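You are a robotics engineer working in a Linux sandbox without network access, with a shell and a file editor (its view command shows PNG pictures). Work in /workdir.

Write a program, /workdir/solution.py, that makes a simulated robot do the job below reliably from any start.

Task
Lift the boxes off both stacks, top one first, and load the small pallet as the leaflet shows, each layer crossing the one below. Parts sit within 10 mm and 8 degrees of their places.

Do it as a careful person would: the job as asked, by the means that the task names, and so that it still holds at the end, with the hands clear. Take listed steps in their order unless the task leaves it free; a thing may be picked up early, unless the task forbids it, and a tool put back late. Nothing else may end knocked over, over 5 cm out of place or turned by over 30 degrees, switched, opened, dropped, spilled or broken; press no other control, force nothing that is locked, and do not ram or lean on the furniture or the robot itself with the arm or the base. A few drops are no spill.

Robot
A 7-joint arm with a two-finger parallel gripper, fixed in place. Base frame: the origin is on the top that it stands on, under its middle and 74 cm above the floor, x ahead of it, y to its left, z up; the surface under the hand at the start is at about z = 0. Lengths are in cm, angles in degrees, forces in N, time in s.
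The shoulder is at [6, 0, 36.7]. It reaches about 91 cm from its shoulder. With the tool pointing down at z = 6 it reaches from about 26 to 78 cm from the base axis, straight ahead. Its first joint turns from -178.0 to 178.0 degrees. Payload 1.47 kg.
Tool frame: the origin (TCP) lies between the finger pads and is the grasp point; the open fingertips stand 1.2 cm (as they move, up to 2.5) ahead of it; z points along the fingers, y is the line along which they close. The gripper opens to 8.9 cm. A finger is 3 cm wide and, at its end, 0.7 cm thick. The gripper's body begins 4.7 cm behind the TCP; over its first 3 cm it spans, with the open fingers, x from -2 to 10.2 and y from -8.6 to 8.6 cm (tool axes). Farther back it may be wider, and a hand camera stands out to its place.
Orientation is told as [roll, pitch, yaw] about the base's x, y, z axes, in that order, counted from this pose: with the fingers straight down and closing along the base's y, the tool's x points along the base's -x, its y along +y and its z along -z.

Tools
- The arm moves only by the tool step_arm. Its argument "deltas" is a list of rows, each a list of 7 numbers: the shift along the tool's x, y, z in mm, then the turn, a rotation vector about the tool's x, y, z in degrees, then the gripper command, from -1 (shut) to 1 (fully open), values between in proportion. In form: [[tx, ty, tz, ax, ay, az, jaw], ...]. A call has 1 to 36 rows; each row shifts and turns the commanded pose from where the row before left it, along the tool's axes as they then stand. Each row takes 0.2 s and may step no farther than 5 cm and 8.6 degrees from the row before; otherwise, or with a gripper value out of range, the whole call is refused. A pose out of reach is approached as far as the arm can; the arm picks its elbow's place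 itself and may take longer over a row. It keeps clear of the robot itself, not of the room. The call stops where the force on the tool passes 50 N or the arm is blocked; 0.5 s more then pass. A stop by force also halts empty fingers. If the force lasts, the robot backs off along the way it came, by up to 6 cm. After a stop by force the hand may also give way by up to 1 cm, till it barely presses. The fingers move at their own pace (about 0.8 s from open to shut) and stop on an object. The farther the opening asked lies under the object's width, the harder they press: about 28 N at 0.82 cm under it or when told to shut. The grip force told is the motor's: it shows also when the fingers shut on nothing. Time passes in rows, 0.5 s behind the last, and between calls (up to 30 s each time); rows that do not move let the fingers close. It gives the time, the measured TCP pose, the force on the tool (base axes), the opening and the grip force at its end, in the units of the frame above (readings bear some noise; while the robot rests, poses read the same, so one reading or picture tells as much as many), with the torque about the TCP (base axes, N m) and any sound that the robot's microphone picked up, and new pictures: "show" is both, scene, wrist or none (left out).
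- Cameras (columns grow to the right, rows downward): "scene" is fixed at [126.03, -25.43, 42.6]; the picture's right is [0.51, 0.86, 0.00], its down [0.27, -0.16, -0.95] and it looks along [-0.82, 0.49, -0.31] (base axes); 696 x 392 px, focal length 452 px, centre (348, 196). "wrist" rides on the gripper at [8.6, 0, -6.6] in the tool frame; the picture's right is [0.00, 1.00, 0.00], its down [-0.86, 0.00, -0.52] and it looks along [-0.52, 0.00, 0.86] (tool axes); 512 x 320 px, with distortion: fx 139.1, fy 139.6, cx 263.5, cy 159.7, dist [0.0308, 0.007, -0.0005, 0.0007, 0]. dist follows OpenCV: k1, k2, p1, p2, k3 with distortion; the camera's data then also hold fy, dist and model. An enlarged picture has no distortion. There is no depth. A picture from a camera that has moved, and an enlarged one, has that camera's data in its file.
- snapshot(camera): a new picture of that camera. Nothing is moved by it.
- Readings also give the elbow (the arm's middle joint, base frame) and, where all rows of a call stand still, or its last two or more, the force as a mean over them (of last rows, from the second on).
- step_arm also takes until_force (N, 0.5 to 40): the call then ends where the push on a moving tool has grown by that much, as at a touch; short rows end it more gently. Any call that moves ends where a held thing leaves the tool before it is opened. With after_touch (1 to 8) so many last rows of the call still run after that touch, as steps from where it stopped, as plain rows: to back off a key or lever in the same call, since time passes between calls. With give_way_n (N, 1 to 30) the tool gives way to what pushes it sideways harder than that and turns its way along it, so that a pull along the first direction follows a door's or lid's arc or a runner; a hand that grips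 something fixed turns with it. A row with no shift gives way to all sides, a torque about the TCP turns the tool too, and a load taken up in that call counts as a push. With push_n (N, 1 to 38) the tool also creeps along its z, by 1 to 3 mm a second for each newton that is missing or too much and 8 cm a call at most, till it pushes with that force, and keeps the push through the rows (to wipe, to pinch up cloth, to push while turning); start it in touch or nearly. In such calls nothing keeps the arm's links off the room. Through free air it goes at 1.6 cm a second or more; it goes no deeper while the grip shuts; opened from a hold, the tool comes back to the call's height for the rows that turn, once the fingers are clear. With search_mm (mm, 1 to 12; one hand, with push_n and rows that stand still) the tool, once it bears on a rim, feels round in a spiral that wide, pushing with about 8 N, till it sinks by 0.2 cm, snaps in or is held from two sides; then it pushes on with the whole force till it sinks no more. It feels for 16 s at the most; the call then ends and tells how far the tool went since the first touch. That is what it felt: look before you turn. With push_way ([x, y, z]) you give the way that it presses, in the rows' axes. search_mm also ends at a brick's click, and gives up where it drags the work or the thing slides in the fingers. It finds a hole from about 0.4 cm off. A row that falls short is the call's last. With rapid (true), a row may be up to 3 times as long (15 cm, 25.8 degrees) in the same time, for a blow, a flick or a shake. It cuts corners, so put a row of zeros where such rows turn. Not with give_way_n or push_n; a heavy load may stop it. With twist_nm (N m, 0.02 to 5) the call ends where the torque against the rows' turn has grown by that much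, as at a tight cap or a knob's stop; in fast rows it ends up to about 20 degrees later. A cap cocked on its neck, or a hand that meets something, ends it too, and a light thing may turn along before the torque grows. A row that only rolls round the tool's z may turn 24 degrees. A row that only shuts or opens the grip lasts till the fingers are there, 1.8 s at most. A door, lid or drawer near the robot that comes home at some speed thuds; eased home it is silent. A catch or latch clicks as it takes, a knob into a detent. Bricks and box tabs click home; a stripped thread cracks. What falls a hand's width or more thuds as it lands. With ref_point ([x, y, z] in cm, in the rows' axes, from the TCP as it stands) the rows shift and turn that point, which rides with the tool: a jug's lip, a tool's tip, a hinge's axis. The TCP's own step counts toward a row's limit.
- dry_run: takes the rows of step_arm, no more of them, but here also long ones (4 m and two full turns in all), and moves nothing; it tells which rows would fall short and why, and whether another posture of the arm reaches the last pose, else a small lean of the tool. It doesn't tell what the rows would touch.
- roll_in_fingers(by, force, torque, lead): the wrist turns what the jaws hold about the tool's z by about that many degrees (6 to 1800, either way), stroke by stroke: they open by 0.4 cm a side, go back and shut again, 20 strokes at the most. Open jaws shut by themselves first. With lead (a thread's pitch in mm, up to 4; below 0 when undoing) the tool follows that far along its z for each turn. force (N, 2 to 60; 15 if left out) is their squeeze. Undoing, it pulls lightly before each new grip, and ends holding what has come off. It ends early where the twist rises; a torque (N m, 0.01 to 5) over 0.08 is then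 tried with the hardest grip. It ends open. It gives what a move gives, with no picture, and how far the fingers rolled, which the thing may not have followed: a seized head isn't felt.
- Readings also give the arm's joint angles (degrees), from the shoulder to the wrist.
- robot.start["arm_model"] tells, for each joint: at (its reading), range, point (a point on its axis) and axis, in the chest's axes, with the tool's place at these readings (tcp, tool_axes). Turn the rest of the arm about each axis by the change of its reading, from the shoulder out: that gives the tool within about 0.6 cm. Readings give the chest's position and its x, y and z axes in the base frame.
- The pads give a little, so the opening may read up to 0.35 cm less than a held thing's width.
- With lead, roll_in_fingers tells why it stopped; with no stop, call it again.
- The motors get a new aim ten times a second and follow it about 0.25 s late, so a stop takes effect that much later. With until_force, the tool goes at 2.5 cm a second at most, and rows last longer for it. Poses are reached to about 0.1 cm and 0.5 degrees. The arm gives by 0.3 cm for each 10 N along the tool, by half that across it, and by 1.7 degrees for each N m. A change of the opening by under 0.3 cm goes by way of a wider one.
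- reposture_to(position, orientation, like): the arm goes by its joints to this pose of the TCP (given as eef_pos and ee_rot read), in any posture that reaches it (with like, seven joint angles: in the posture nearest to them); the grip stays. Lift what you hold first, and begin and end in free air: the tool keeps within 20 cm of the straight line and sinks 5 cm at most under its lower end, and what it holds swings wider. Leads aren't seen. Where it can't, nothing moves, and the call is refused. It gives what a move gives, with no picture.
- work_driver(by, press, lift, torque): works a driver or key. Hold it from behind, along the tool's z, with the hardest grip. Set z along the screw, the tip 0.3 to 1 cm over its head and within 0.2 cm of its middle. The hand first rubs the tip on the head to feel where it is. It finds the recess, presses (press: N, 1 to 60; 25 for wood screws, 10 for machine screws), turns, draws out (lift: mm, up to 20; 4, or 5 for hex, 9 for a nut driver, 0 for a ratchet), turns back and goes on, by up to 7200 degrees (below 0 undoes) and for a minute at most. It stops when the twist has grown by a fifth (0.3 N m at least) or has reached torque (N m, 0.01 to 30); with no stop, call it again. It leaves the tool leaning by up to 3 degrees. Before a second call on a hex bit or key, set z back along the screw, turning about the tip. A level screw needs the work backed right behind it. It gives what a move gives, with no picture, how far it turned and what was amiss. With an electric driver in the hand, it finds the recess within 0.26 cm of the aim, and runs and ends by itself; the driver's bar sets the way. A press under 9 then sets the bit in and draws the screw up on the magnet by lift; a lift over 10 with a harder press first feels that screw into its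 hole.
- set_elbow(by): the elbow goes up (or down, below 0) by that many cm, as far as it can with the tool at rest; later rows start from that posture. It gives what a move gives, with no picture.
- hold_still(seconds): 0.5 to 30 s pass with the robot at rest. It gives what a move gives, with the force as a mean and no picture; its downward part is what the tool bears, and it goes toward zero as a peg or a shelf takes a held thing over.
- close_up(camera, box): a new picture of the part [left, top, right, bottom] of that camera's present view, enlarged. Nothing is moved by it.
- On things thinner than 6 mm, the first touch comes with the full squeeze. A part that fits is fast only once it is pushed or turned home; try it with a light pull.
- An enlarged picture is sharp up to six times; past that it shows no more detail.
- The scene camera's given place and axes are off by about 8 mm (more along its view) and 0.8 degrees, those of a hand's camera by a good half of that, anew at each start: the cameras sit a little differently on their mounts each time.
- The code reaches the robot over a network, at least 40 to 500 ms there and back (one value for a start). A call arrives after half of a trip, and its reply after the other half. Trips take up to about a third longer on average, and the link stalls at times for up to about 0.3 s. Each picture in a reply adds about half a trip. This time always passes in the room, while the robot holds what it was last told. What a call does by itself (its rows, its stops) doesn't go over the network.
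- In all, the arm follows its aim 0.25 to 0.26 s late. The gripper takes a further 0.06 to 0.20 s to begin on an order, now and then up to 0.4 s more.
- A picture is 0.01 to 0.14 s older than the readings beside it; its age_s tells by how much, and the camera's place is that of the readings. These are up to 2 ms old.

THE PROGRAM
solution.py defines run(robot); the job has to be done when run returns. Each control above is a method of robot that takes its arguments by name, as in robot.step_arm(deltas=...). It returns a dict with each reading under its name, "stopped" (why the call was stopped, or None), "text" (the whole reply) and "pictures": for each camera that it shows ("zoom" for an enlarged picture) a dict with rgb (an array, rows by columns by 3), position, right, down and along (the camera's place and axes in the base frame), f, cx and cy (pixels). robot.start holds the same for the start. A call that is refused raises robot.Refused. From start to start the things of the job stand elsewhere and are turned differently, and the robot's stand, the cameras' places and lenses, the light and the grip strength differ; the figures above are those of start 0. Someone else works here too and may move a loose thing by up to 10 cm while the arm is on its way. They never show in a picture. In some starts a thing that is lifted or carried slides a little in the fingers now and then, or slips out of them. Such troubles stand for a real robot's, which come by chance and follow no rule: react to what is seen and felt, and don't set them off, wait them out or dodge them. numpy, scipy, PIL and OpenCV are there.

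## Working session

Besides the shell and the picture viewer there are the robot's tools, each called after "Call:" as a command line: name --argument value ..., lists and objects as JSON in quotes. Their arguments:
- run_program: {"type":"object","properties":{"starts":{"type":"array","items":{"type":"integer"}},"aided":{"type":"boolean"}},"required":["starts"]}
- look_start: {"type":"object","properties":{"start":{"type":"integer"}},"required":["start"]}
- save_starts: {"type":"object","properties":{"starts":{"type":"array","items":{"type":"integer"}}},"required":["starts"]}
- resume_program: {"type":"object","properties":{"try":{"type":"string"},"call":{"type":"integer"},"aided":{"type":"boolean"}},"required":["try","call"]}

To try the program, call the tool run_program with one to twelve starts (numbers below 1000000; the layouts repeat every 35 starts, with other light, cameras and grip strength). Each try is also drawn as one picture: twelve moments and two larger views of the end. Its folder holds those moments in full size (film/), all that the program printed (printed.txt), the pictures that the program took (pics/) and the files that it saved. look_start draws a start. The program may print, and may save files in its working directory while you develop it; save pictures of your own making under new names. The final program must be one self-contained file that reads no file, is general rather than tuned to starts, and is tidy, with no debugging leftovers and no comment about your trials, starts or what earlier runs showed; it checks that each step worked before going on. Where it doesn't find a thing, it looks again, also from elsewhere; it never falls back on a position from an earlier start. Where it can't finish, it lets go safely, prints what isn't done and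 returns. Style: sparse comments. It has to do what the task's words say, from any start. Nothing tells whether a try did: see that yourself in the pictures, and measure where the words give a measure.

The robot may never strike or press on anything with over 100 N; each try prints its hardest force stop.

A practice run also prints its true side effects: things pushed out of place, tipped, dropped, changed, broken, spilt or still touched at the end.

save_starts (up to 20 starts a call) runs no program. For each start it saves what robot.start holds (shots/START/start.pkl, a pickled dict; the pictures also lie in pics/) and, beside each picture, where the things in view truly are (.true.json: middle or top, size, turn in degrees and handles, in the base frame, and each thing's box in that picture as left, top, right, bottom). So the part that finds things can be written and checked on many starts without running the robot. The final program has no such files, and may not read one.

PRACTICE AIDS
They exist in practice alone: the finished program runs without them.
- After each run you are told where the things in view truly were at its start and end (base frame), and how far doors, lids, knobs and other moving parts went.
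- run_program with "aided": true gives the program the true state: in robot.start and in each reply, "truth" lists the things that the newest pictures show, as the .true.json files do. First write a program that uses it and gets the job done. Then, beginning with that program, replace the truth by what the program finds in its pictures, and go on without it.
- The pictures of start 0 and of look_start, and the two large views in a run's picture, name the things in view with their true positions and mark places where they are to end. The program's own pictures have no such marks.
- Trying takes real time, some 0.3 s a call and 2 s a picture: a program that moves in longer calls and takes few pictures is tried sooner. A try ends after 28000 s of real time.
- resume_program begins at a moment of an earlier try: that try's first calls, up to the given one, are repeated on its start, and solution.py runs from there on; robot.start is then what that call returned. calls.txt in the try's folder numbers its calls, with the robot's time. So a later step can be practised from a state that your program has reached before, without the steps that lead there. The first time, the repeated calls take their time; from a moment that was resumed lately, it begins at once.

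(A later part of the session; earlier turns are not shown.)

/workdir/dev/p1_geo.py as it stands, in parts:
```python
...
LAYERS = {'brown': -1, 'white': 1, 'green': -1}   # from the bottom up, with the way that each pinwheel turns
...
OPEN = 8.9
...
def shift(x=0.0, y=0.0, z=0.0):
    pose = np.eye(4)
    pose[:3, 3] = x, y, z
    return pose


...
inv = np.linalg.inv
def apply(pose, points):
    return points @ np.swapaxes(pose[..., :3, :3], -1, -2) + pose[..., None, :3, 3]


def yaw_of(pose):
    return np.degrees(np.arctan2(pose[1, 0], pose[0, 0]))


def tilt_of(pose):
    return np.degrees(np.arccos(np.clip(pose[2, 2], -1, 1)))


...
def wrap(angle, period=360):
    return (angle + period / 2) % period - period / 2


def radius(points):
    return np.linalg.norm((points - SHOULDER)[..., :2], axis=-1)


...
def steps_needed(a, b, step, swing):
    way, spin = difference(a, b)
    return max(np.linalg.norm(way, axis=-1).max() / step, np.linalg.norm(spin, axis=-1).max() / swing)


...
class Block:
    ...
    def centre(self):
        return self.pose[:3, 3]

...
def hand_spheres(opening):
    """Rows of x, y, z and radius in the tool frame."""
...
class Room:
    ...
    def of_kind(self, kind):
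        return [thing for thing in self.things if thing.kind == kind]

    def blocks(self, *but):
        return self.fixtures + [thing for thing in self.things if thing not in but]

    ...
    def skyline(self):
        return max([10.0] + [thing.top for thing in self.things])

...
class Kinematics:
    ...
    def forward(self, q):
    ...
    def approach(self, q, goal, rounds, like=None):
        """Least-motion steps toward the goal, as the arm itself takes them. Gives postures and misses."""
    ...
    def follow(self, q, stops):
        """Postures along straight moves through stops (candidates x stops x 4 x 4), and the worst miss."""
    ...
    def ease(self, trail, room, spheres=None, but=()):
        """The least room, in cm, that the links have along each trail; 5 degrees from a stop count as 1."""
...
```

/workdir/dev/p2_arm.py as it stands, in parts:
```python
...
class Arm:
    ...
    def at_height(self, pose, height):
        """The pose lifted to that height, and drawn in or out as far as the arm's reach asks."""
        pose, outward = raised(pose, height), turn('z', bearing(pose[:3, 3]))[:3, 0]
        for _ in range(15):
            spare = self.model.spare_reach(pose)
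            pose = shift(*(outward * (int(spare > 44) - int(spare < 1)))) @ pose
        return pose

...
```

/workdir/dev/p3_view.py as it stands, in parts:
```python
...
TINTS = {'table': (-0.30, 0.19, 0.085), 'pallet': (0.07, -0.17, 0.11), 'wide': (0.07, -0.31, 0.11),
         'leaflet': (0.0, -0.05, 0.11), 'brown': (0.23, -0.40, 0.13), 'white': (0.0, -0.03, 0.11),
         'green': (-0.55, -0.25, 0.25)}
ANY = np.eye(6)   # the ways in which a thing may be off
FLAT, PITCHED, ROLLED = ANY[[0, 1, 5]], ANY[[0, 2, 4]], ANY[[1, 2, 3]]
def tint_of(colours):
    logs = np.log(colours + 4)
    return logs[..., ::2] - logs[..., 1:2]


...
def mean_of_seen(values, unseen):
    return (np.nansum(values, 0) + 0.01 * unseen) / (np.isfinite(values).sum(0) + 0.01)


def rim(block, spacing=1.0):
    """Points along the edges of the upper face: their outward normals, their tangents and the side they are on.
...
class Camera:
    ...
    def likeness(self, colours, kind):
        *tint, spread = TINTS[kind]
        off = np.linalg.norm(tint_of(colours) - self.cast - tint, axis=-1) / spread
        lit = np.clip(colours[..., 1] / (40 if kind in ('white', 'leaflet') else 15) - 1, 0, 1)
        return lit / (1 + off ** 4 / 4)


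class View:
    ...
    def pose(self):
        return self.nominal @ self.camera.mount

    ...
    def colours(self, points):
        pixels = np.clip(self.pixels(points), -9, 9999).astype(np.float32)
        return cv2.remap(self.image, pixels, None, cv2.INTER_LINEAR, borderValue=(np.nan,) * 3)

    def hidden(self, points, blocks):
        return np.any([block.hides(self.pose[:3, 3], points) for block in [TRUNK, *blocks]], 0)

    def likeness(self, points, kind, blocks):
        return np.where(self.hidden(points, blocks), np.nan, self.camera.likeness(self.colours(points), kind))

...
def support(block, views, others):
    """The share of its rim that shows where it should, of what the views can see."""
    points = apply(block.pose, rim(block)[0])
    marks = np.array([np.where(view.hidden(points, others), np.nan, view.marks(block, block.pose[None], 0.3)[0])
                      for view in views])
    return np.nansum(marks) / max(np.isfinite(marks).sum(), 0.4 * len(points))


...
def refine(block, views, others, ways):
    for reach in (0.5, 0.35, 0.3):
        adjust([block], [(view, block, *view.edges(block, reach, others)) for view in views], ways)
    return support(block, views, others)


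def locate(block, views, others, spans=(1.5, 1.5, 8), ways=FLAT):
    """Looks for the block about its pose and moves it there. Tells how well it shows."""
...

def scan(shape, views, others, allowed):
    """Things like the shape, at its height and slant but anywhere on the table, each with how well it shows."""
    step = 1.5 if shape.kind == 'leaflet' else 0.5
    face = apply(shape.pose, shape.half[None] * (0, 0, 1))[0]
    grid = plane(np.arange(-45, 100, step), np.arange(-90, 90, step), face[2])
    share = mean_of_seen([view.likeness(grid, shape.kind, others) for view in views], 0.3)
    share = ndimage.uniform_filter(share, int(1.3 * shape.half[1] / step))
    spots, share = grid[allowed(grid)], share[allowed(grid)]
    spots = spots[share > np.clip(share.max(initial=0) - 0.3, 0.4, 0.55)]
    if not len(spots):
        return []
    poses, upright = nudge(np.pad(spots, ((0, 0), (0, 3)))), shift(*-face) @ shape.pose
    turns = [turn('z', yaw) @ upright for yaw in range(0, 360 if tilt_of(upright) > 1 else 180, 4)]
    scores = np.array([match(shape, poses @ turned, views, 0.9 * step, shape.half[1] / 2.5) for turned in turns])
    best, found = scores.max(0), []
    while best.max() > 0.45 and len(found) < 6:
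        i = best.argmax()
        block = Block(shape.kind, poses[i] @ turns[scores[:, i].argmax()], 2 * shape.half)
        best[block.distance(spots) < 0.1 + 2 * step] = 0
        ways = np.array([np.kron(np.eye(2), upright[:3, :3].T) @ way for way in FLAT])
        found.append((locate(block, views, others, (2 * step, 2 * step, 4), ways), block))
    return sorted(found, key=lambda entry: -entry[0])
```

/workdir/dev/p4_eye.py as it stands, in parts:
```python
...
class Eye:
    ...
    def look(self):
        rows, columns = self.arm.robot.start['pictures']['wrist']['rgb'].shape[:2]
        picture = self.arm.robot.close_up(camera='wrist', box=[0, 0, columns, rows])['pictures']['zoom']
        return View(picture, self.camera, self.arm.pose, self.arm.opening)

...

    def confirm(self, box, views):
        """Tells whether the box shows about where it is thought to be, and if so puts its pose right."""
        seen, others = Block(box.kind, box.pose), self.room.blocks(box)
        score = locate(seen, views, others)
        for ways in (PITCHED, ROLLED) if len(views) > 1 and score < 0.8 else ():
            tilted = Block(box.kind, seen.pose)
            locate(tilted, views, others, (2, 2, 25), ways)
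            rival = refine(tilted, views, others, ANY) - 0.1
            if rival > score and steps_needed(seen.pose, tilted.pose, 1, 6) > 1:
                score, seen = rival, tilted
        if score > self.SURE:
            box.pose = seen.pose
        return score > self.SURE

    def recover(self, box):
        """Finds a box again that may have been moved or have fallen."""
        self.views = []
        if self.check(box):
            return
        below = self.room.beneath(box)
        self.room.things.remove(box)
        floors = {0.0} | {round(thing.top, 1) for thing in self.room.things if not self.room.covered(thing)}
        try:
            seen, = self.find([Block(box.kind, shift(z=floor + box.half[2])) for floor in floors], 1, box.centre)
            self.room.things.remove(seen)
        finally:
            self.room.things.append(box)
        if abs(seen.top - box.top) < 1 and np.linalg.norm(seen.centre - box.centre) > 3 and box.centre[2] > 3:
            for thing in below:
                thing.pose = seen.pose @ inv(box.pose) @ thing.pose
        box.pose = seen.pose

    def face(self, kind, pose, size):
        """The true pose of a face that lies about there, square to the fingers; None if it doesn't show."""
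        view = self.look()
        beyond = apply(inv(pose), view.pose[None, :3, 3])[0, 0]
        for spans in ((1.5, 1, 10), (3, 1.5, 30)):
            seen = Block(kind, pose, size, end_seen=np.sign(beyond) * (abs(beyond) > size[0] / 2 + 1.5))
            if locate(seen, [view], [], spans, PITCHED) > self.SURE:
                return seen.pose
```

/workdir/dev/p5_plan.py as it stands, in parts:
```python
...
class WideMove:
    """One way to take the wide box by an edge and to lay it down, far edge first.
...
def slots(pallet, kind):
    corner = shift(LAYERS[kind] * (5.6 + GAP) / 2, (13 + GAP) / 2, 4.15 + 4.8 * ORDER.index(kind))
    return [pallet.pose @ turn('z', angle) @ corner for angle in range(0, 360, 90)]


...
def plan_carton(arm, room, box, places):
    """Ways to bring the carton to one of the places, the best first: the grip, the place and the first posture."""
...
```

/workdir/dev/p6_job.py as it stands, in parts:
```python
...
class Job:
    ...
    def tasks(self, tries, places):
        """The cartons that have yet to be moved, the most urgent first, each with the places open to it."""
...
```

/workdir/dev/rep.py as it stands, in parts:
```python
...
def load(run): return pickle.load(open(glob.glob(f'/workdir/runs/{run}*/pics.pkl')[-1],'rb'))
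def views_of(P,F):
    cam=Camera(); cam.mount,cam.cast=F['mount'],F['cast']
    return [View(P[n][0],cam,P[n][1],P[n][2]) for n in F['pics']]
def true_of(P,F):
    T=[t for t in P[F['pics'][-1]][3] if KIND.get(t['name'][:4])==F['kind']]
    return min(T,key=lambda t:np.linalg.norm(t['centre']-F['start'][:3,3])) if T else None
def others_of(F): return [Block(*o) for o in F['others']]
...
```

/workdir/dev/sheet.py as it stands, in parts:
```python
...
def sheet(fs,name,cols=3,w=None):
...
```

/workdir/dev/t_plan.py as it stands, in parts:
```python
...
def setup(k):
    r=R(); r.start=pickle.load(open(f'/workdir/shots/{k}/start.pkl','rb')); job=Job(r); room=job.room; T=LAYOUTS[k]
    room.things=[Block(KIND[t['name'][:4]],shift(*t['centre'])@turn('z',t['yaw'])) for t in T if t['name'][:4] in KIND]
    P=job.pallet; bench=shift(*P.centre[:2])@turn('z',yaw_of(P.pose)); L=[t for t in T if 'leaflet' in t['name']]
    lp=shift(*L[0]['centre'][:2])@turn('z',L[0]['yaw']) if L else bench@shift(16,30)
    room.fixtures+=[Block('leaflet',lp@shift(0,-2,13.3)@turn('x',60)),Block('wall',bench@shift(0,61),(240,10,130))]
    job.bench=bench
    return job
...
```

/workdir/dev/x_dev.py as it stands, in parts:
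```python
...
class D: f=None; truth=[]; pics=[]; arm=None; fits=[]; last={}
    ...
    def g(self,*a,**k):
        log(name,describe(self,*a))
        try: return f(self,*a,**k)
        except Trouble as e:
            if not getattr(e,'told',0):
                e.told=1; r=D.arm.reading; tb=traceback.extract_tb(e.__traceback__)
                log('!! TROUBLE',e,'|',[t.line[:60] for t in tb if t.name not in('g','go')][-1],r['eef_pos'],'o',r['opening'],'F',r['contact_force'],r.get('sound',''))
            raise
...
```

```bash
cd /workdir/dev; python3 - <<'E'
def sub(f,a,b):
    s=open(f).read(); assert s.count(a)==1,(f,a); open(f,'w').write(s.replace(a,b))
sub('p3_view.py','''        *tint, spread = TINTS[kind]
        off = np.linalg.norm(tint_of(colours) - self.cast - tint, axis=-1) / spread
''','''        """Near white, colours may be washed out."""
        *tint, spread = TINTS[kind]
        seen, glare = tint_of(colours) - self.cast, np.clip(colours.max(-1, keepdims=True) / 40 - 4.4, 0, 1)
        off = np.min([np.linalg.norm(seen * (1 + boost * glare) - tint, axis=-1) for boost in (0, 0.4, 0.9)], 0) / spread
''')
sub('p3_view.py',"'green': (-0.55, -0.25, 0.25)","'green': (-0.57, -0.35, 0.22)")
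E
cat > t_sup.py <<'E'
exec(open('/workdir/dev/rep.py').read().split("if __name__")[0])
rng=np.random.default_rng(0)
def sides(block,views,others):
    p,n,_,side=rim(block); pts=apply(block.pose,p-0.3*n)[None]
    inner=np.vstack([v.likeness(pts,block.kind,others) for v in views])
    marks=np.array([np.where(v.hidden(apply(block.pose,p),others),np.nan,v.marks(block,block.pose[None],0.3)[0]) for v in views])
    f=lambda a:min(mean_of_seen(a[:,side[:,0]==s].ravel(),1) if np.isfinite(a[:,side[:,0]==s]).sum()>2 else 1 for s in range(4))
    return f(inner),f(marks)
good=[];bad=[]
for path in sorted(glob.glob('/workdir/runs/0[12][09]_*/pics.pkl')):
    P,FF=pickle.load(open(path,'rb')); seen=set()
    for F in FF:
        if not F['who'].startswith('confirm') or len(F['ways'])!=3 or F['ways'][2][5]!=1: continue
        t=true_of(P,F)
        if t is None or np.linalg.norm(t['centre']-F['end'][:3,3])>0.5: continue
        key=(F['who'],F['kind'],*np.round(t['centre']))
        if key in seen: continue
        seen.add(key)
        v=views_of(P,F); o=others_of(F); b=Block(F['kind'],F['end'])
        good.append((support(b,v,o),*sides(b,v,o),int(path[-12:-9]),F['pics'][0]))
        if rng.random()<0.4:
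            b=Block(F['kind'],F['end']@shift(rng.choice([-1,1])*rng.uniform(2.5,6),rng.uniform(-1.5,1.5))); s=locate(b,v,o)
            if np.linalg.norm(b.centre-t['centre'])>0.8: bad.append((s,*sides(b,v,o),int(path[-12:-9]),F['pics'][0]))
good,bad=np.array(good),np.array(bad); pickle.dump((good,bad),open('/workdir/tmp/gb.pkl','wb'))
print(len(good),len(bad))
for i in range(3): print('good low',good[np.argsort(good[:,i])[:5]].round(2).tolist())
b=bad[bad[:,0]>0.55]; print(len(b)); print(b[np.argsort(-b[:,1])[:8]].round(2).tolist()); print(b[np.argsort(-b[:,2])[:8]].round(2).tolist());print(b[np.argsort(-b[:,0])[:8]].round(2).tolist())
E
time OMP_NUM_THREADS=1 python3 t_sup.py
```

```text
372 140
good low [[0.67, 0.97, 0.19, 142.0, 47.0], [0.72, 0.68, 0.58, 151.0, 33.0], [0.73, 0.63, 0.63, 168.0, 30.0], [0.74, 0.16, 0.15, 151.0, 30.0], [0.77, 0.76, 0.48, 168.0, 74.0]]
good low [[0.79, 0.14, 0.14, 169.0, 68.0], [0.74, 0.16, 0.15, 151.0, 30.0], [0.81, 0.19, 0.19, 162.0, 65.0], [0.82, 0.2, 0.2, 145.0, 73.0], [0.84, 0.35, 0.35, 169.0, 29.0]]
good low [[0.79, 0.14, 0.14, 169.0, 68.0], [0.74, 0.16, 0.15, 151.0, 30.0], [0.81, 0.19, 0.19, 162.0, 65.0], [0.67, 0.97, 0.19, 142.0, 47.0], [0.82, 0.2, 0.2, 145.0, 73.0]]
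76
[[0.71, 1.0, 0.05, 162.0, 56.0], [0.73, 1.0, 0.09, 168.0, 64.0], [0.61, 0.99, 0.03, 144.0, 33.0], [0.74, 0.99, 0.13, 141.0, 51.0], [0.72, 0.99, 0.08, 169.0, 47.0], [0.68, 0.99, 0.05, 141.0, 56.0], [0.7, 0.99, 0.07, 168.0, 45.0], [0.71, 0.99, 0.05, 141.0, 56.0]]
[[0.64, 0.57, 0.57, 162.0, 25.0], [0.79, 0.97, 0.57, 143.0, 69.0], [0.66, 0.03, 0.54, 140.0, 34.0], [0.77, 0.95, 0.42, 169.0, 33.0], [0.73, 0.41, 0.32, 145.0, 52.0], [0.71, 0.96, 0.14, 141.0, 38.0], [0.8, 0.98, 0.14, 168.0, 81.0], [0.63, 0.75, 0.13, 140.0, 29.0]]
[[0.8, 0.98, 0.14, 168.0, 81.0], [0.79, 0.97, 0.57, 143.0, 69.0], [0.77, 0.95, 0.42, 169.0, 33.0], [0.74, 0.99, 0.13, 141.0, 51.0], [0.73, 0.41, 0.32, 145.0, 52.0], [0.73, 0.91, 0.04, 144.0, 48.0], [0.73, 1.0, 0.09, 168.0, 64.0], [0.72, 0.99, 0.08, 169.0, 47.0]]
real	0m55.676s
user	0m52.126s
sys	0m3.206s
```

```bash
cd /workdir/dev; cat > t_hand4.py <<'E'
exec(open('/workdir/dev/rep.py').read().split("if __name__")[0])
rows=[]
for path in sorted(glob.glob('/workdir/runs/0[12][09]_*/pics.pkl')):
    P,FF=pickle.load(open(path,'rb')); done=set()
    for F in FF:
        n=F['pics'][0]
        if not F['who'].startswith('face') or n in done: continue
        done.add(n); t=true_of(P,F); v=views_of(P,F); pose=F['start']; size=F['size']
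        if t is None: continue
        beyond=apply(inv(pose),v[0].pose[None,:3,3])[0,0]; es=np.sign(beyond)*(abs(beyond)>size[0]/2+1.5)
        def err(p):
            if F['kind']=='wide': p=p@inv(WideMove.FACE); return np.linalg.norm(p[:3,3]-t['centre']),abs(wrap(yaw_of(p)-t['yaw'],90))
            return np.linalg.norm(p[:3,3]-t['centre']),abs(tilt_of(p)-t['tilt'])
        a=Block(F['kind'],pose,size,es); s0=support(a,v,[]); sa=refine(a,v,[],PITCHED)
        b=Block(F['kind'],pose,size,es); sb=locate(b,v,[],(1.5,1,10),PITCHED)
        rows.append((int(path[-12:-9]),n,F['kind']=='wide',s0,*err(pose),sa,*err(a.pose),sb,*err(b.pose)))
R=np.array(rows); print(len(R)); print('run pic wide | nominal sup err ang | local | search')
for r in R[(R[:,[4,7,10]].max(1)>0.55)|(R[:,[5,8,11]].max(1)>3.5)|(R[:,6]<0.65)]: print('%d %d %d | %.2f %.2f %.0f | %.2f %.2f %.0f | %.2f %.2f %.0f'%tuple(r))
print(np.percentile(R[:,3:],(5,50,95),axis=0))
E
time OMP_NUM_THREADS=1 python3 t_hand4.py; python3 - <<'E'
import pickle,cv2,numpy as np,glob,sys
sys.path.insert(0,'/workdir/dev'); from sheet import sheet
ims=[]
for r,n in ((140,32),(169,71),(151,13)):
    P,FF=pickle.load(open(f'/workdir/runs/020_start{r}/pics.pkl','rb')); ims.append(cv2.resize(np.ascontiguousarray(P[n][0]['rgb'][...,::-1]),None,fx=1.25,fy=1.25))
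sheet(ims,'/workdir/tmp/s.png',3)
E
```

```text
244
run pic wide | nominal sup err ang | local | search
141 41 0 | 0.26 1.33 0 | 0.59 0.61 8 | 0.89 0.14 1
145 27 0 | 0.45 0.54 0 | 0.72 0.18 1 | 0.59 0.38 7
145 49 0 | 0.22 2.40 0 | 0.22 2.09 4 | 0.85 0.23 3
140 13 1 | 0.84 0.16 0 | 0.84 0.21 0 | 0.62 1.43 8
140 14 1 | 0.65 1.44 7 | 0.64 1.46 7 | 0.90 0.16 1
140 32 0 | 0.85 0.21 0 | 0.87 0.23 0 | 0.92 0.50 7
140 33 0 | 0.75 0.41 13 | 0.84 0.45 8 | 0.92 0.74 11
140 36 0 | 0.84 0.05 0 | 0.92 0.24 0 | 0.92 0.56 7
140 37 0 | 0.82 0.54 7 | 0.80 0.45 6 | 0.93 0.80 5
140 40 0 | 0.83 0.13 0 | 0.84 0.21 0 | 0.93 0.54 7
140 41 0 | 0.83 0.60 7 | 0.84 0.43 6 | 0.93 0.79 5
142 14 1 | 0.88 0.53 0 | 0.88 0.48 1 | 0.88 0.58 2
142 23 0 | 0.54 0.56 0 | 0.82 0.29 0 | 0.82 0.29 0
142 41 0 | 0.47 0.62 1 | 0.86 0.40 1 | 0.85 0.41 1
142 53 0 | 0.34 0.75 0 | 0.87 0.21 0 | 0.87 0.22 0
142 59 0 | 0.31 0.72 0 | 0.31 0.82 0 | 0.82 0.23 0
144 42 0 | 0.80 0.05 0 | 0.83 0.19 0 | 0.72 0.82 13
144 53 0 | 0.76 0.08 0 | 0.75 0.09 0 | 0.64 0.39 6
144 54 0 | 0.61 0.41 7 | 0.77 0.10 1 | 0.77 0.10 1
144 64 0 | 0.90 0.21 1 | 0.75 0.71 1 | 0.94 0.15 1
151 13 1 | 0.84 0.15 0 | 0.87 1.17 7 | 0.86 0.96 5
151 14 1 | 0.79 1.08 5 | 0.81 0.77 1 | 0.81 0.77 1
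151 32 0 | 0.55 0.05 0 | 0.55 0.20 1 | 0.56 0.19 1
162 27 0 | 0.70 0.10 0 | 0.71 0.15 1 | 0.67 0.70 1
162 28 0 | 0.57 0.69 1 | 0.72 0.69 1 | 0.82 0.12 0
162 31 0 | 0.77 0.13 0 | 0.64 0.40 1 | 0.63 0.42 1
162 36 0 | 0.62 0.62 3 | 0.86 0.31 0 | 0.86 0.32 0
162 53 0 | 0.61 0.08 0 | 0.63 0.09 1 | 0.75 0.08 0
162 63 0 | 0.64 0.17 0 | 0.61 0.21 0 | 0.61 0.20 0
162 64 0 | 0.64 0.26 0 | 0.65 0.12 1 | 0.64 0.13 1
168 12 1 | 0.92 0.07 0 | 0.92 0.46 1 | 0.91 0.56 3
168 53 0 | 0.76 0.57 0 | 0.90 0.30 1 | 0.90 0.30 1
168 71 0 | 0.60 0.40 1 | 0.44 0.79 1 | 0.95 0.14 1
168 79 0 | 0.67 0.63 1 | 0.75 0.42 0 | 0.88 0.13 1
168 80 0 | 0.89 0.13 4 | 0.92 0.12 0 | 0.92 0.11 1
169 28 0 | 0.73 0.07 1 | 0.63 0.24 1 | 0.63 0.24 1
169 67 0 | 0.71 0.19 1 | 0.64 0.21 1 | 0.64 0.21 1
169 70 0 | 0.87 0.10 0 | 0.86 0.18 1 | 0.78 0.36 4
169 71 0 | 0.90 0.11 0 | 0.88 0.19 0 | 0.80 0.69 11
169 72 0 | 0.80 0.76 11 | 0.83 0.94 9 | 0.86 1.08 11
169 79 0 | 0.67 0.13 0 | 0.62 0.33 1 | 0.72 0.07 2
[[0.61 0.05 0.   0.65 0.07 0.11 0.67 0.07 0.13]
 [0.83 0.13 0.22 0.85 0.19 0.52 0.86 0.19 0.67]
 [0.94 0.57 2.74 0.95 0.47 2.25 0.96 0.55 4.49]]
real	0m15.824s
user	0m15.259s
sys	0m0.580s
```

View /workdir/tmp/s.png

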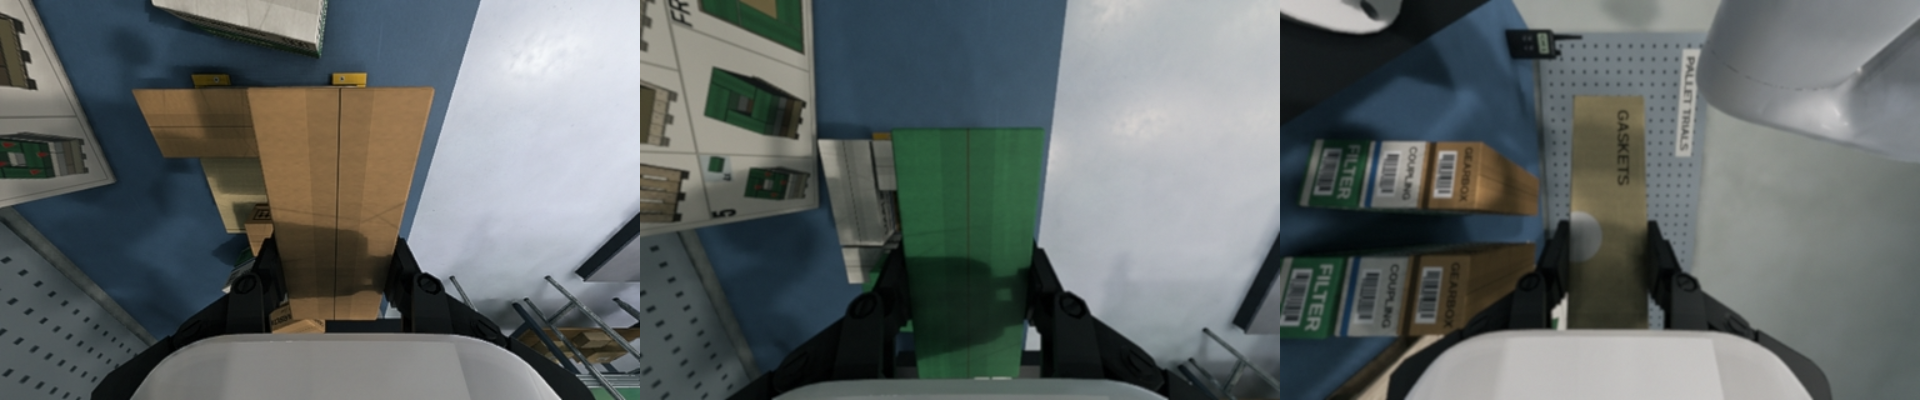

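```bash
cd /workdir; grep -hE "face<feel_carton.*pic \[(41)\]" runs/019_start141/log.txt | cut -c1-150;  grep -hE "face<feel_carton.*pic \[(27|49)\]" runs/019_start145/log.txt | cut -c1-150; grep -hE "face<feel_carton.*pic \[(23|41|53|59)\]" runs/020_start142/log.txt | cut -c1-150; grep -B3 -A2 "pic \[49\]" runs/019_start145/log.txt | cut -c1-150
cd dev; cat > t_151.py <<'E'
exec(open('/workdir/dev/t_plan.py').read().split("if __name__")[0])
np.set_printoptions(precision=1,suppress=True,linewidth=200)
for k in map(int,sys.argv[1:]):
    job=setup(k); arm,room,pal=job.arm,job.room,job.pallet
    w=room.of_kind('wide')[0]; w.pose=pal.pose@shift(z=4.05)
    for kind in LAYERS:
        tries=dict.fromkeys(room.of_kind(kind),0); places=slots(pal,kind)
        while (tasks:=job.tasks(tries,places)):
            print([(b.centre[:2],len(plan_carton(arm,room,b,free))) for b,free in tasks])
            b,P=next(((b,P) for b,free in tasks if (P:=plan_carton(arm,room,b,free))),(None,None))
            if b is None: break
            (g,end),q=P[0]; pitch=np.degrees(np.arcsin(-g.lean[0,2]))
            print(kind,b.centre,'o%g p%.0f R%d'%(g.offset,pitch,g.roll),end[:2,3],q)
            b.pose=end
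E
OMP_NUM_THREADS=1 python3 t_151.py 11 | head -18; grep " carry_carton " ../runs/020_start151/log.txt
```

```text
256     face<feel_carton white pic [41] sup 0.89 moved [-0.28 -0.   -1.25] [-0. -1. -0.] | err 0.14 [ 0.02 -0.12  0.07] yaw -0.2 tilt 1/0
137     face<feel_carton brown pic [27] sup 0.59 moved [-0.33  0.   -0.8 ] [-0. -7. -0.] | err 0.38 [-0.01 -0.03 -0.38] yaw 0.5 tilt 7/0
137     face<feel_carton brown pic [27] sup 0.72 moved [-0.18  0.   -0.32] [ 0. -1. -0.] | err 0.18 [-0.15  0.03  0.1 ] yaw 0.5 tilt 1/0
282     face<feel_carton white pic [49] sup 0.85 moved [-0.11 -0.   -2.18] [-0. -2.  0.] | err 0.23 [ 0.01 -0.05  0.22] yaw -0.2 tilt 3/0
115     face<feel_carton brown pic [23] sup 0.80 moved [-0.27 -0.    0.76] [-0.  1.  0.] | err 0.29 [-0.11 -0.17  0.21] yaw -0.1 tilt 7/7
227     face<feel_carton white pic [41] sup 0.85 moved [-0.18 -0.    0.93] [0. 1. 0.] | err 0.41 [-0.1  -0.25  0.3 ] yaw -0.1 tilt 7/8
315     face<feel_carton white pic [53] sup 0.87 moved [ 0.06 -0.    0.94] [-0. -0.  0.] | err 0.22 [0.07 0.07 0.2 ] yaw 0.5 tilt 7/7
352     face<feel_carton green pic [59] sup 0.80 moved [ 0.59 -0.    0.76] [0. 2. 0.] | err 0.45 [-0.06  0.44  0.05] yaw -0.1 tilt 7/7
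265     confirm<carry_carton white pic [47] sup 0.99 moved [-0.2  -0.06  0.  ] [0. 0. 0.] | err 0.13 [-0.08  0.01  0.1 ] yaw 0.3 tilt 0/0
269 carry_carton white [66.39 14.68  7.2 ] o1.8 R0 p-0 -> [49.27  5.52] q [ 16  37  -1  84   1  60 109]
270     confirm<carry_carton white pic [48] sup 0.99 moved [-0.07 -0.1   0.  ] [ 0.  0. -1.] | err 0.11 [-0.11  0.    0.  ] yaw -0.2 tilt 0/0
282     face<feel_carton white pic [49] sup 0.85 moved [-0.11 -0.   -2.18] [-0. -2.  0.] | err 0.23 [ 0.01 -0.05  0.22] yaw -0.2 tilt 3/0
284     face<feel_carton white pic [50] sup 0.91 moved [ 0.08  0.   -0.09] [0. 1. 0.] | err 0.09 [-0.02  0.02  0.09] yaw 0.3 tilt 0/2
296     confirm<carry_carton white pic [51] sup 0.99 moved [ 0.07 -0.06  0.  ] [0. 0. 0.] | err 0.17 [-0.13  0.01  0.1 ] yaw 0.4 tilt 0/0
[(array([ 69.7, -53.7]), 70), (array([ 29.9, -10.5]), 75), (array([ 51. , -44.7]), 75), (array([25.8, -2.1]), 19)]
brown [ 69.7 -53.7  12. ] o0 p15 R26 [ 45.1 -30.9] [-32.   54.1 -15.   67.4  30.   32.5  89. ]
[(array([ 29.9, -10.5]), 59), (array([ 51. , -44.7]), 64), (array([25.8, -2.1]), 26)]
brown [ 29.9 -10.5  12. ] o0 p15 R0 [ 31.3 -25.7] [-14.1 -17.7   1.1 153.6 -10.7  56.5 -31.3]
[(array([ 51. , -44.7]), 46), (array([25.8, -2.1]), 31)]
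brown [ 51.  -44.7  12. ] o-1.8 p-0 R0 [ 35.6 -35.2] [-46.3  36.2   0.   84.3  -0.   59.5 -63.3]
[(array([25.8, -2.1]), 26)]
brown [25.8 -2.1 12. ] o3 p15 R0 [ 40.8 -21.4] [  4.5 -22.3   0.7 157.   -5.8  59.5 -17.3]
[(array([ 69.8, -53.6]), 58), (array([ 30.1, -10.4]), 70), (array([ 51.2, -44.5]), 75), (array([25.9, -1.9]), 18)]
white [ 69.8 -53.6   7.2] o0 p15 R29 [ 35.6 -21.4] [-33.2  55.4 -10.2  73.3  27.8  21.3  89.3]
[(array([ 30.1, -10.4]), 30), (array([ 51.2, -44.5]), 60), (array([25.9, -1.9]), 16)]
white [ 30.1 -10.4   7.2] o-3 p15 R0 [ 45.1 -25.7] [ 10.8 -25.5 -27.2 156.8 -23.9  60.6 -24.5]
[(array([ 51.2, -44.5]), 63), (array([25.9, -1.9]), 24)]
white [ 51.2 -44.5   7.2] o0 p-0 R0 [ 40.8 -35.2] [-44.6  38.1   0.   81.4  -0.   60.5 -61.6]
[(array([25.9, -1.9]), 22)]
white [25.9 -1.9  7.2] o3 p15 R0 [ 31.3 -30.9] [  4.9 -22.4   0.7 156.6  -5.7  60.  -17. ]
[(array([ 70.1, -53.5]), 36), (array([ 29.8, -10.7]), 10), (array([ 51.2, -44.6]), 75), (array([25.7, -2.1]), 16)]
green [ 70.1 -53.5   2.4] o1.8 p15 R29 [ 45.1 -30.9] [-32.8  50.1 -13.2  74.5  31.3  26.7  84.1]
144 carry_carton brown [ 69.76 -53.74  12.  ] o0 R-26 p-15 -> [ 45.19 -30.87] q [-32  55 -16  67  31  33  88]
176 carry_carton brown [ 29.92 -10.55  12.  ] o0 R0 p15 -> [ 31.33 -25.66] q [-13 -18   0 154 -11  57 -31]
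206 carry_carton brown [ 51.03 -44.76  12.  ] o-1.8 R0 p-0 -> [ 35.65 -35.2 ] q [-45  36  -1  84   1  60 -64]
234 carry_carton brown [25.83 -2.11 12.  ] o3 R0 p15 -> [ 40.87 -21.33] q [  4 -22   1 157  -6  60 -18]
267 carry_carton white [ 69.79 -53.72   7.2 ] o0 R-29 p-15 -> [ 35.63 -21.34] q [-33  56 -11  72  31  23  86]
```

```bash
cd /workdir/dev; cat > t_151b.py <<'E'
exec(open('/workdir/dev/t_plan.py').read().split("if __name__")[0])
np.set_printoptions(precision=1,suppress=True,linewidth=200)
job=setup(11); arm,room,pal=job.arm,job.room,job.pallet; print(arm.model.limits.T)
room.of_kind('wide')[0].pose=pal.pose@shift(z=4.05)
for b,s in zip(room.of_kind('brown'),slots(pal,'brown')): b.pose=s
P,FF=pickle.load(open('/workdir/runs/020_start151/pics.pkl','rb'))
q=np.array([[-33,56,-11,72,31,23,86.]])
stops=np.array([[P[44][1],P[45][1],P[46][1],P[47][1]]])
tr,miss=arm.model.follow(q,stops); print(tr[0,-1],miss)
ws=room.of_kind('white'); far=max(ws,key=lambda b:radius(b.centre)); far.pose=FF[-1]['end']
arm.reading=dict(arm.reading); arm.reading['joint angles']=tr[0,-1]; arm.aim=P[47][1]
tasks=job.tasks(dict.fromkeys(ws,0),slots(pal,'white')); plans=plan_carton(arm,room,*tasks[0]); q=plans[0][1]; goal=arm.model.forward(q[None])[0]
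for extra in (4,10,18,26):
    h=room.skyline()+extra
    here=arm.model.approach(arm.joints,arm.at_height(arm.aim,h)[None],15)[0][0]; there=arm.model.approach(q[None],arm.at_height(goal[0],h)[None],15)[0][0]
    print(here,there); print('   ',arm.model.ease(np.linspace(here,there,25)[:,None],room,hand_spheres(OPEN)))
E
OMP_NUM_THREADS=1 python3 t_151b.py
```

```text
[[-175. -116. -175.   -3. -175.  -95. -175.]
 [ 175.  118.  175.  181.  175.  178.  175.]]
[-40.9 -32.7  -4.8 165.   23.5  32.9  69.1] [0.]
[-40.9 -32.7  -4.8 165.   23.5  32.9  69.1] [ 10.8 -25.4 -27.2 156.8 -23.9  60.5 -24.4]
    [-1.3 -1.  -0.6 -0.2  0.2  0.7  1.1  1.6  2.1  2.6  2.9  2.9  3.   3.1  3.1  3.2  3.3  3.4  3.4  3.5  3.6  3.6  3.7  3.8  3.8]
[-42.6 -35.9  -3.9 163.1  21.5  38.   71.3] [ 11.  -32.4 -24.3 151.  -22.1  73.3 -25.4]
    [-2.8 -2.6 -2.2 -1.8 -1.4 -0.9 -0.4  0.1  0.7  1.2  1.8  2.3  2.9  3.5  4.   4.1  4.2  4.3  4.4  4.5  4.6  4.7  4.8  4.9  5. ]
[-45.5 -42.2  -2.5 153.4  17.6  53.7  76.5] [ 11.6 -36.2 -20.9 140.4 -19.7  87.7 -26.9]
    [-5.8 -5.5 -4.9 -4.3 -3.6 -3.  -2.3 -1.6 -1.  -0.3  0.4  1.1  1.8  2.5  3.2  3.8  4.5  5.2  5.8  6.2  6.7  6.8  6.9  7.   7.1]
[-46.6 -42.8  -2.2 140.9  15.8  66.6  79.9] [ 12.3 -35.4 -18.4 127.1 -17.8 100.1 -28.8]
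    [-6.1 -5.8 -5.3 -4.6 -3.9 -3.3 -2.6 -1.9 -1.2 -0.5  0.2  0.9  1.6  2.3  3.   3.7  4.4  5.1  5.7  6.2  6.7  7.1  7.6  8.   8.4]
```

```bash
cd /workdir/dev; cat > ed.py <<'E'
def sub(f,a,b):
    s=open('/workdir/dev/'+f).read(); assert s.count(a)==1,(f,a,s.count(a)); open('/workdir/dev/'+f,'w').write(s.replace(a,b))
def between(f,a,b,new):
    s=open('/workdir/dev/'+f).read(); i=s.index(a); j=s.index(b,i) if b else len(s); open('/workdir/dev/'+f,'w').write(s[:i]+new+s[j:])
E
python3 - <<'E'
from ed import *
between('p4_eye.py','    def confirm(self','    def recover','''    def confirm(self, box, views):
        """Tells whether the box shows about where it is thought to be, and if so puts its pose right."""
        seen, others = Block(box.kind, box.pose), self.room.blocks(box)
        fits = [(locate(seen, views, others), seen)]
        if fits[0][0] < 0.85:
            for along in (-6, -3, 3, 6):
                slid = Block(box.kind, seen.pose @ shift(along))
                fits.append((locate(slid, views, others) - 0.05, slid))
            for ways in (PITCHED, ROLLED) if len(views) > 1 else ():
                tilted = Block(box.kind, seen.pose)
                locate(tilted, views, others, (2, 2, 25), ways)
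                score = refine(tilted, views, others, ANY) - 0.1
                fits.append((score * (steps_needed(seen.pose, tilted.pose, 1, 6) > 1), tilted))
        score, seen = best_of(fits)
        if score > self.SURE:
            box.pose = seen.pose
        return score > self.SURE

''')
between('p4_eye.py','    def face(self',None,'''    def face(self, kind, pose, size):
        """The true pose of a face that should lie there, square to the fingers; None if it doesn't show."""
        def guess(x=0.0, z=0.0):
            beyond = apply(inv(pose), views[0].pose[None, :3, 3])[0, 0] - x
            return Block(kind, pose @ shift(x, 0, z), size, np.sign(beyond) * (abs(beyond) > size[0] / 2 + 1.5))

        views = [self.look()]
        same, near = guess(), guess()
        fits = [(support(same, views, []) + 0.12, same), (refine(near, views, [], PITCHED) + 0.06, near)]
        for x, z, slant, doubt in [(0, 0, 10, 0), (0, -1.8, 10, 0.04), (0, 0, 30, 0.08),
                                   *((x, 0, 10, 0.1) for x in (-3, 3, -6, 6))]:
            if best_of(fits)[0] < 1 - doubt:
                off = guess(x, z)
                fits.append((locate(off, views, [], (1.5, 1, slant), PITCHED) - doubt, off))
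        score, seen = best_of(fits)
        return seen.pose if score > self.SURE else None
''')
sub('p3_view.py','def scan(shape','''def best_of(fits):
    return max(fits, key=lambda fit: fit[0])


def scan(shape''')
E
cat > t_hand5.py <<'E'
exec(open('/workdir/dev/rep.py').read().split("if __name__")[0])
rows=[]; eye=Eye.__new__(Eye)
for path in sorted(sum((glob.glob(f'/workdir/runs/{a}*/pics.pkl') for a in sys.argv[1:]),[])):
    P,FF=pickle.load(open(path,'rb')); done=set()
    for F in FF:
        n=F['pics'][0]
        if not F['who'].startswith('face') or n in done: continue
        done.add(n); t=true_of(P,F); v=views_of(P,F); pose=F['start']; size=F['size']
        if t is None: continue
        def err(p):
            if p is None: return 9,9
            if F['kind']=='wide': p=p@inv(WideMove.FACE); return np.linalg.norm(p[:3,3]-t['centre']),abs(wrap(yaw_of(p)-t['yaw'],90))
            return np.linalg.norm(p[:3,3]-t['centre']),abs(tilt_of(p)-t['tilt'])
        eye.look=lambda:v[0]
        rows.append((int(path[-12:-9]),n,F['kind']=='wide',*err(pose),*err(eye.face(F['kind'],pose,size))))
R=np.array(rows); print(len(R))
for r in R[(R[:,5]>0.45)|(R[:,6]>3)]: print('%d %d %d | %.2f %.0f | %.2f %.0f'%tuple(r))
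print(np.percentile(R[:,3:],(50,95),axis=0))
E
time OMP_NUM_THREADS=1 python3 t_hand5.py 019 020
```

```text
244
140 33 0 | 0.41 13 | 0.74 11
140 37 0 | 0.54 7 | 0.54 7
140 41 0 | 0.60 7 | 0.60 7
142 14 1 | 0.53 0 | 0.53 0
142 60 0 | 0.51 2 | 0.51 2
151 14 1 | 1.08 5 | 1.08 5
162 59 0 | 0.54 2 | 0.54 2
168 80 0 | 0.13 4 | 0.13 4
169 72 0 | 0.76 11 | 0.76 11
[[0.13 0.22 0.14 0.22]
 [0.57 2.74 0.37 1.98]]
real	0m32.353s
user	0m31.118s
sys	0m0.800s
```

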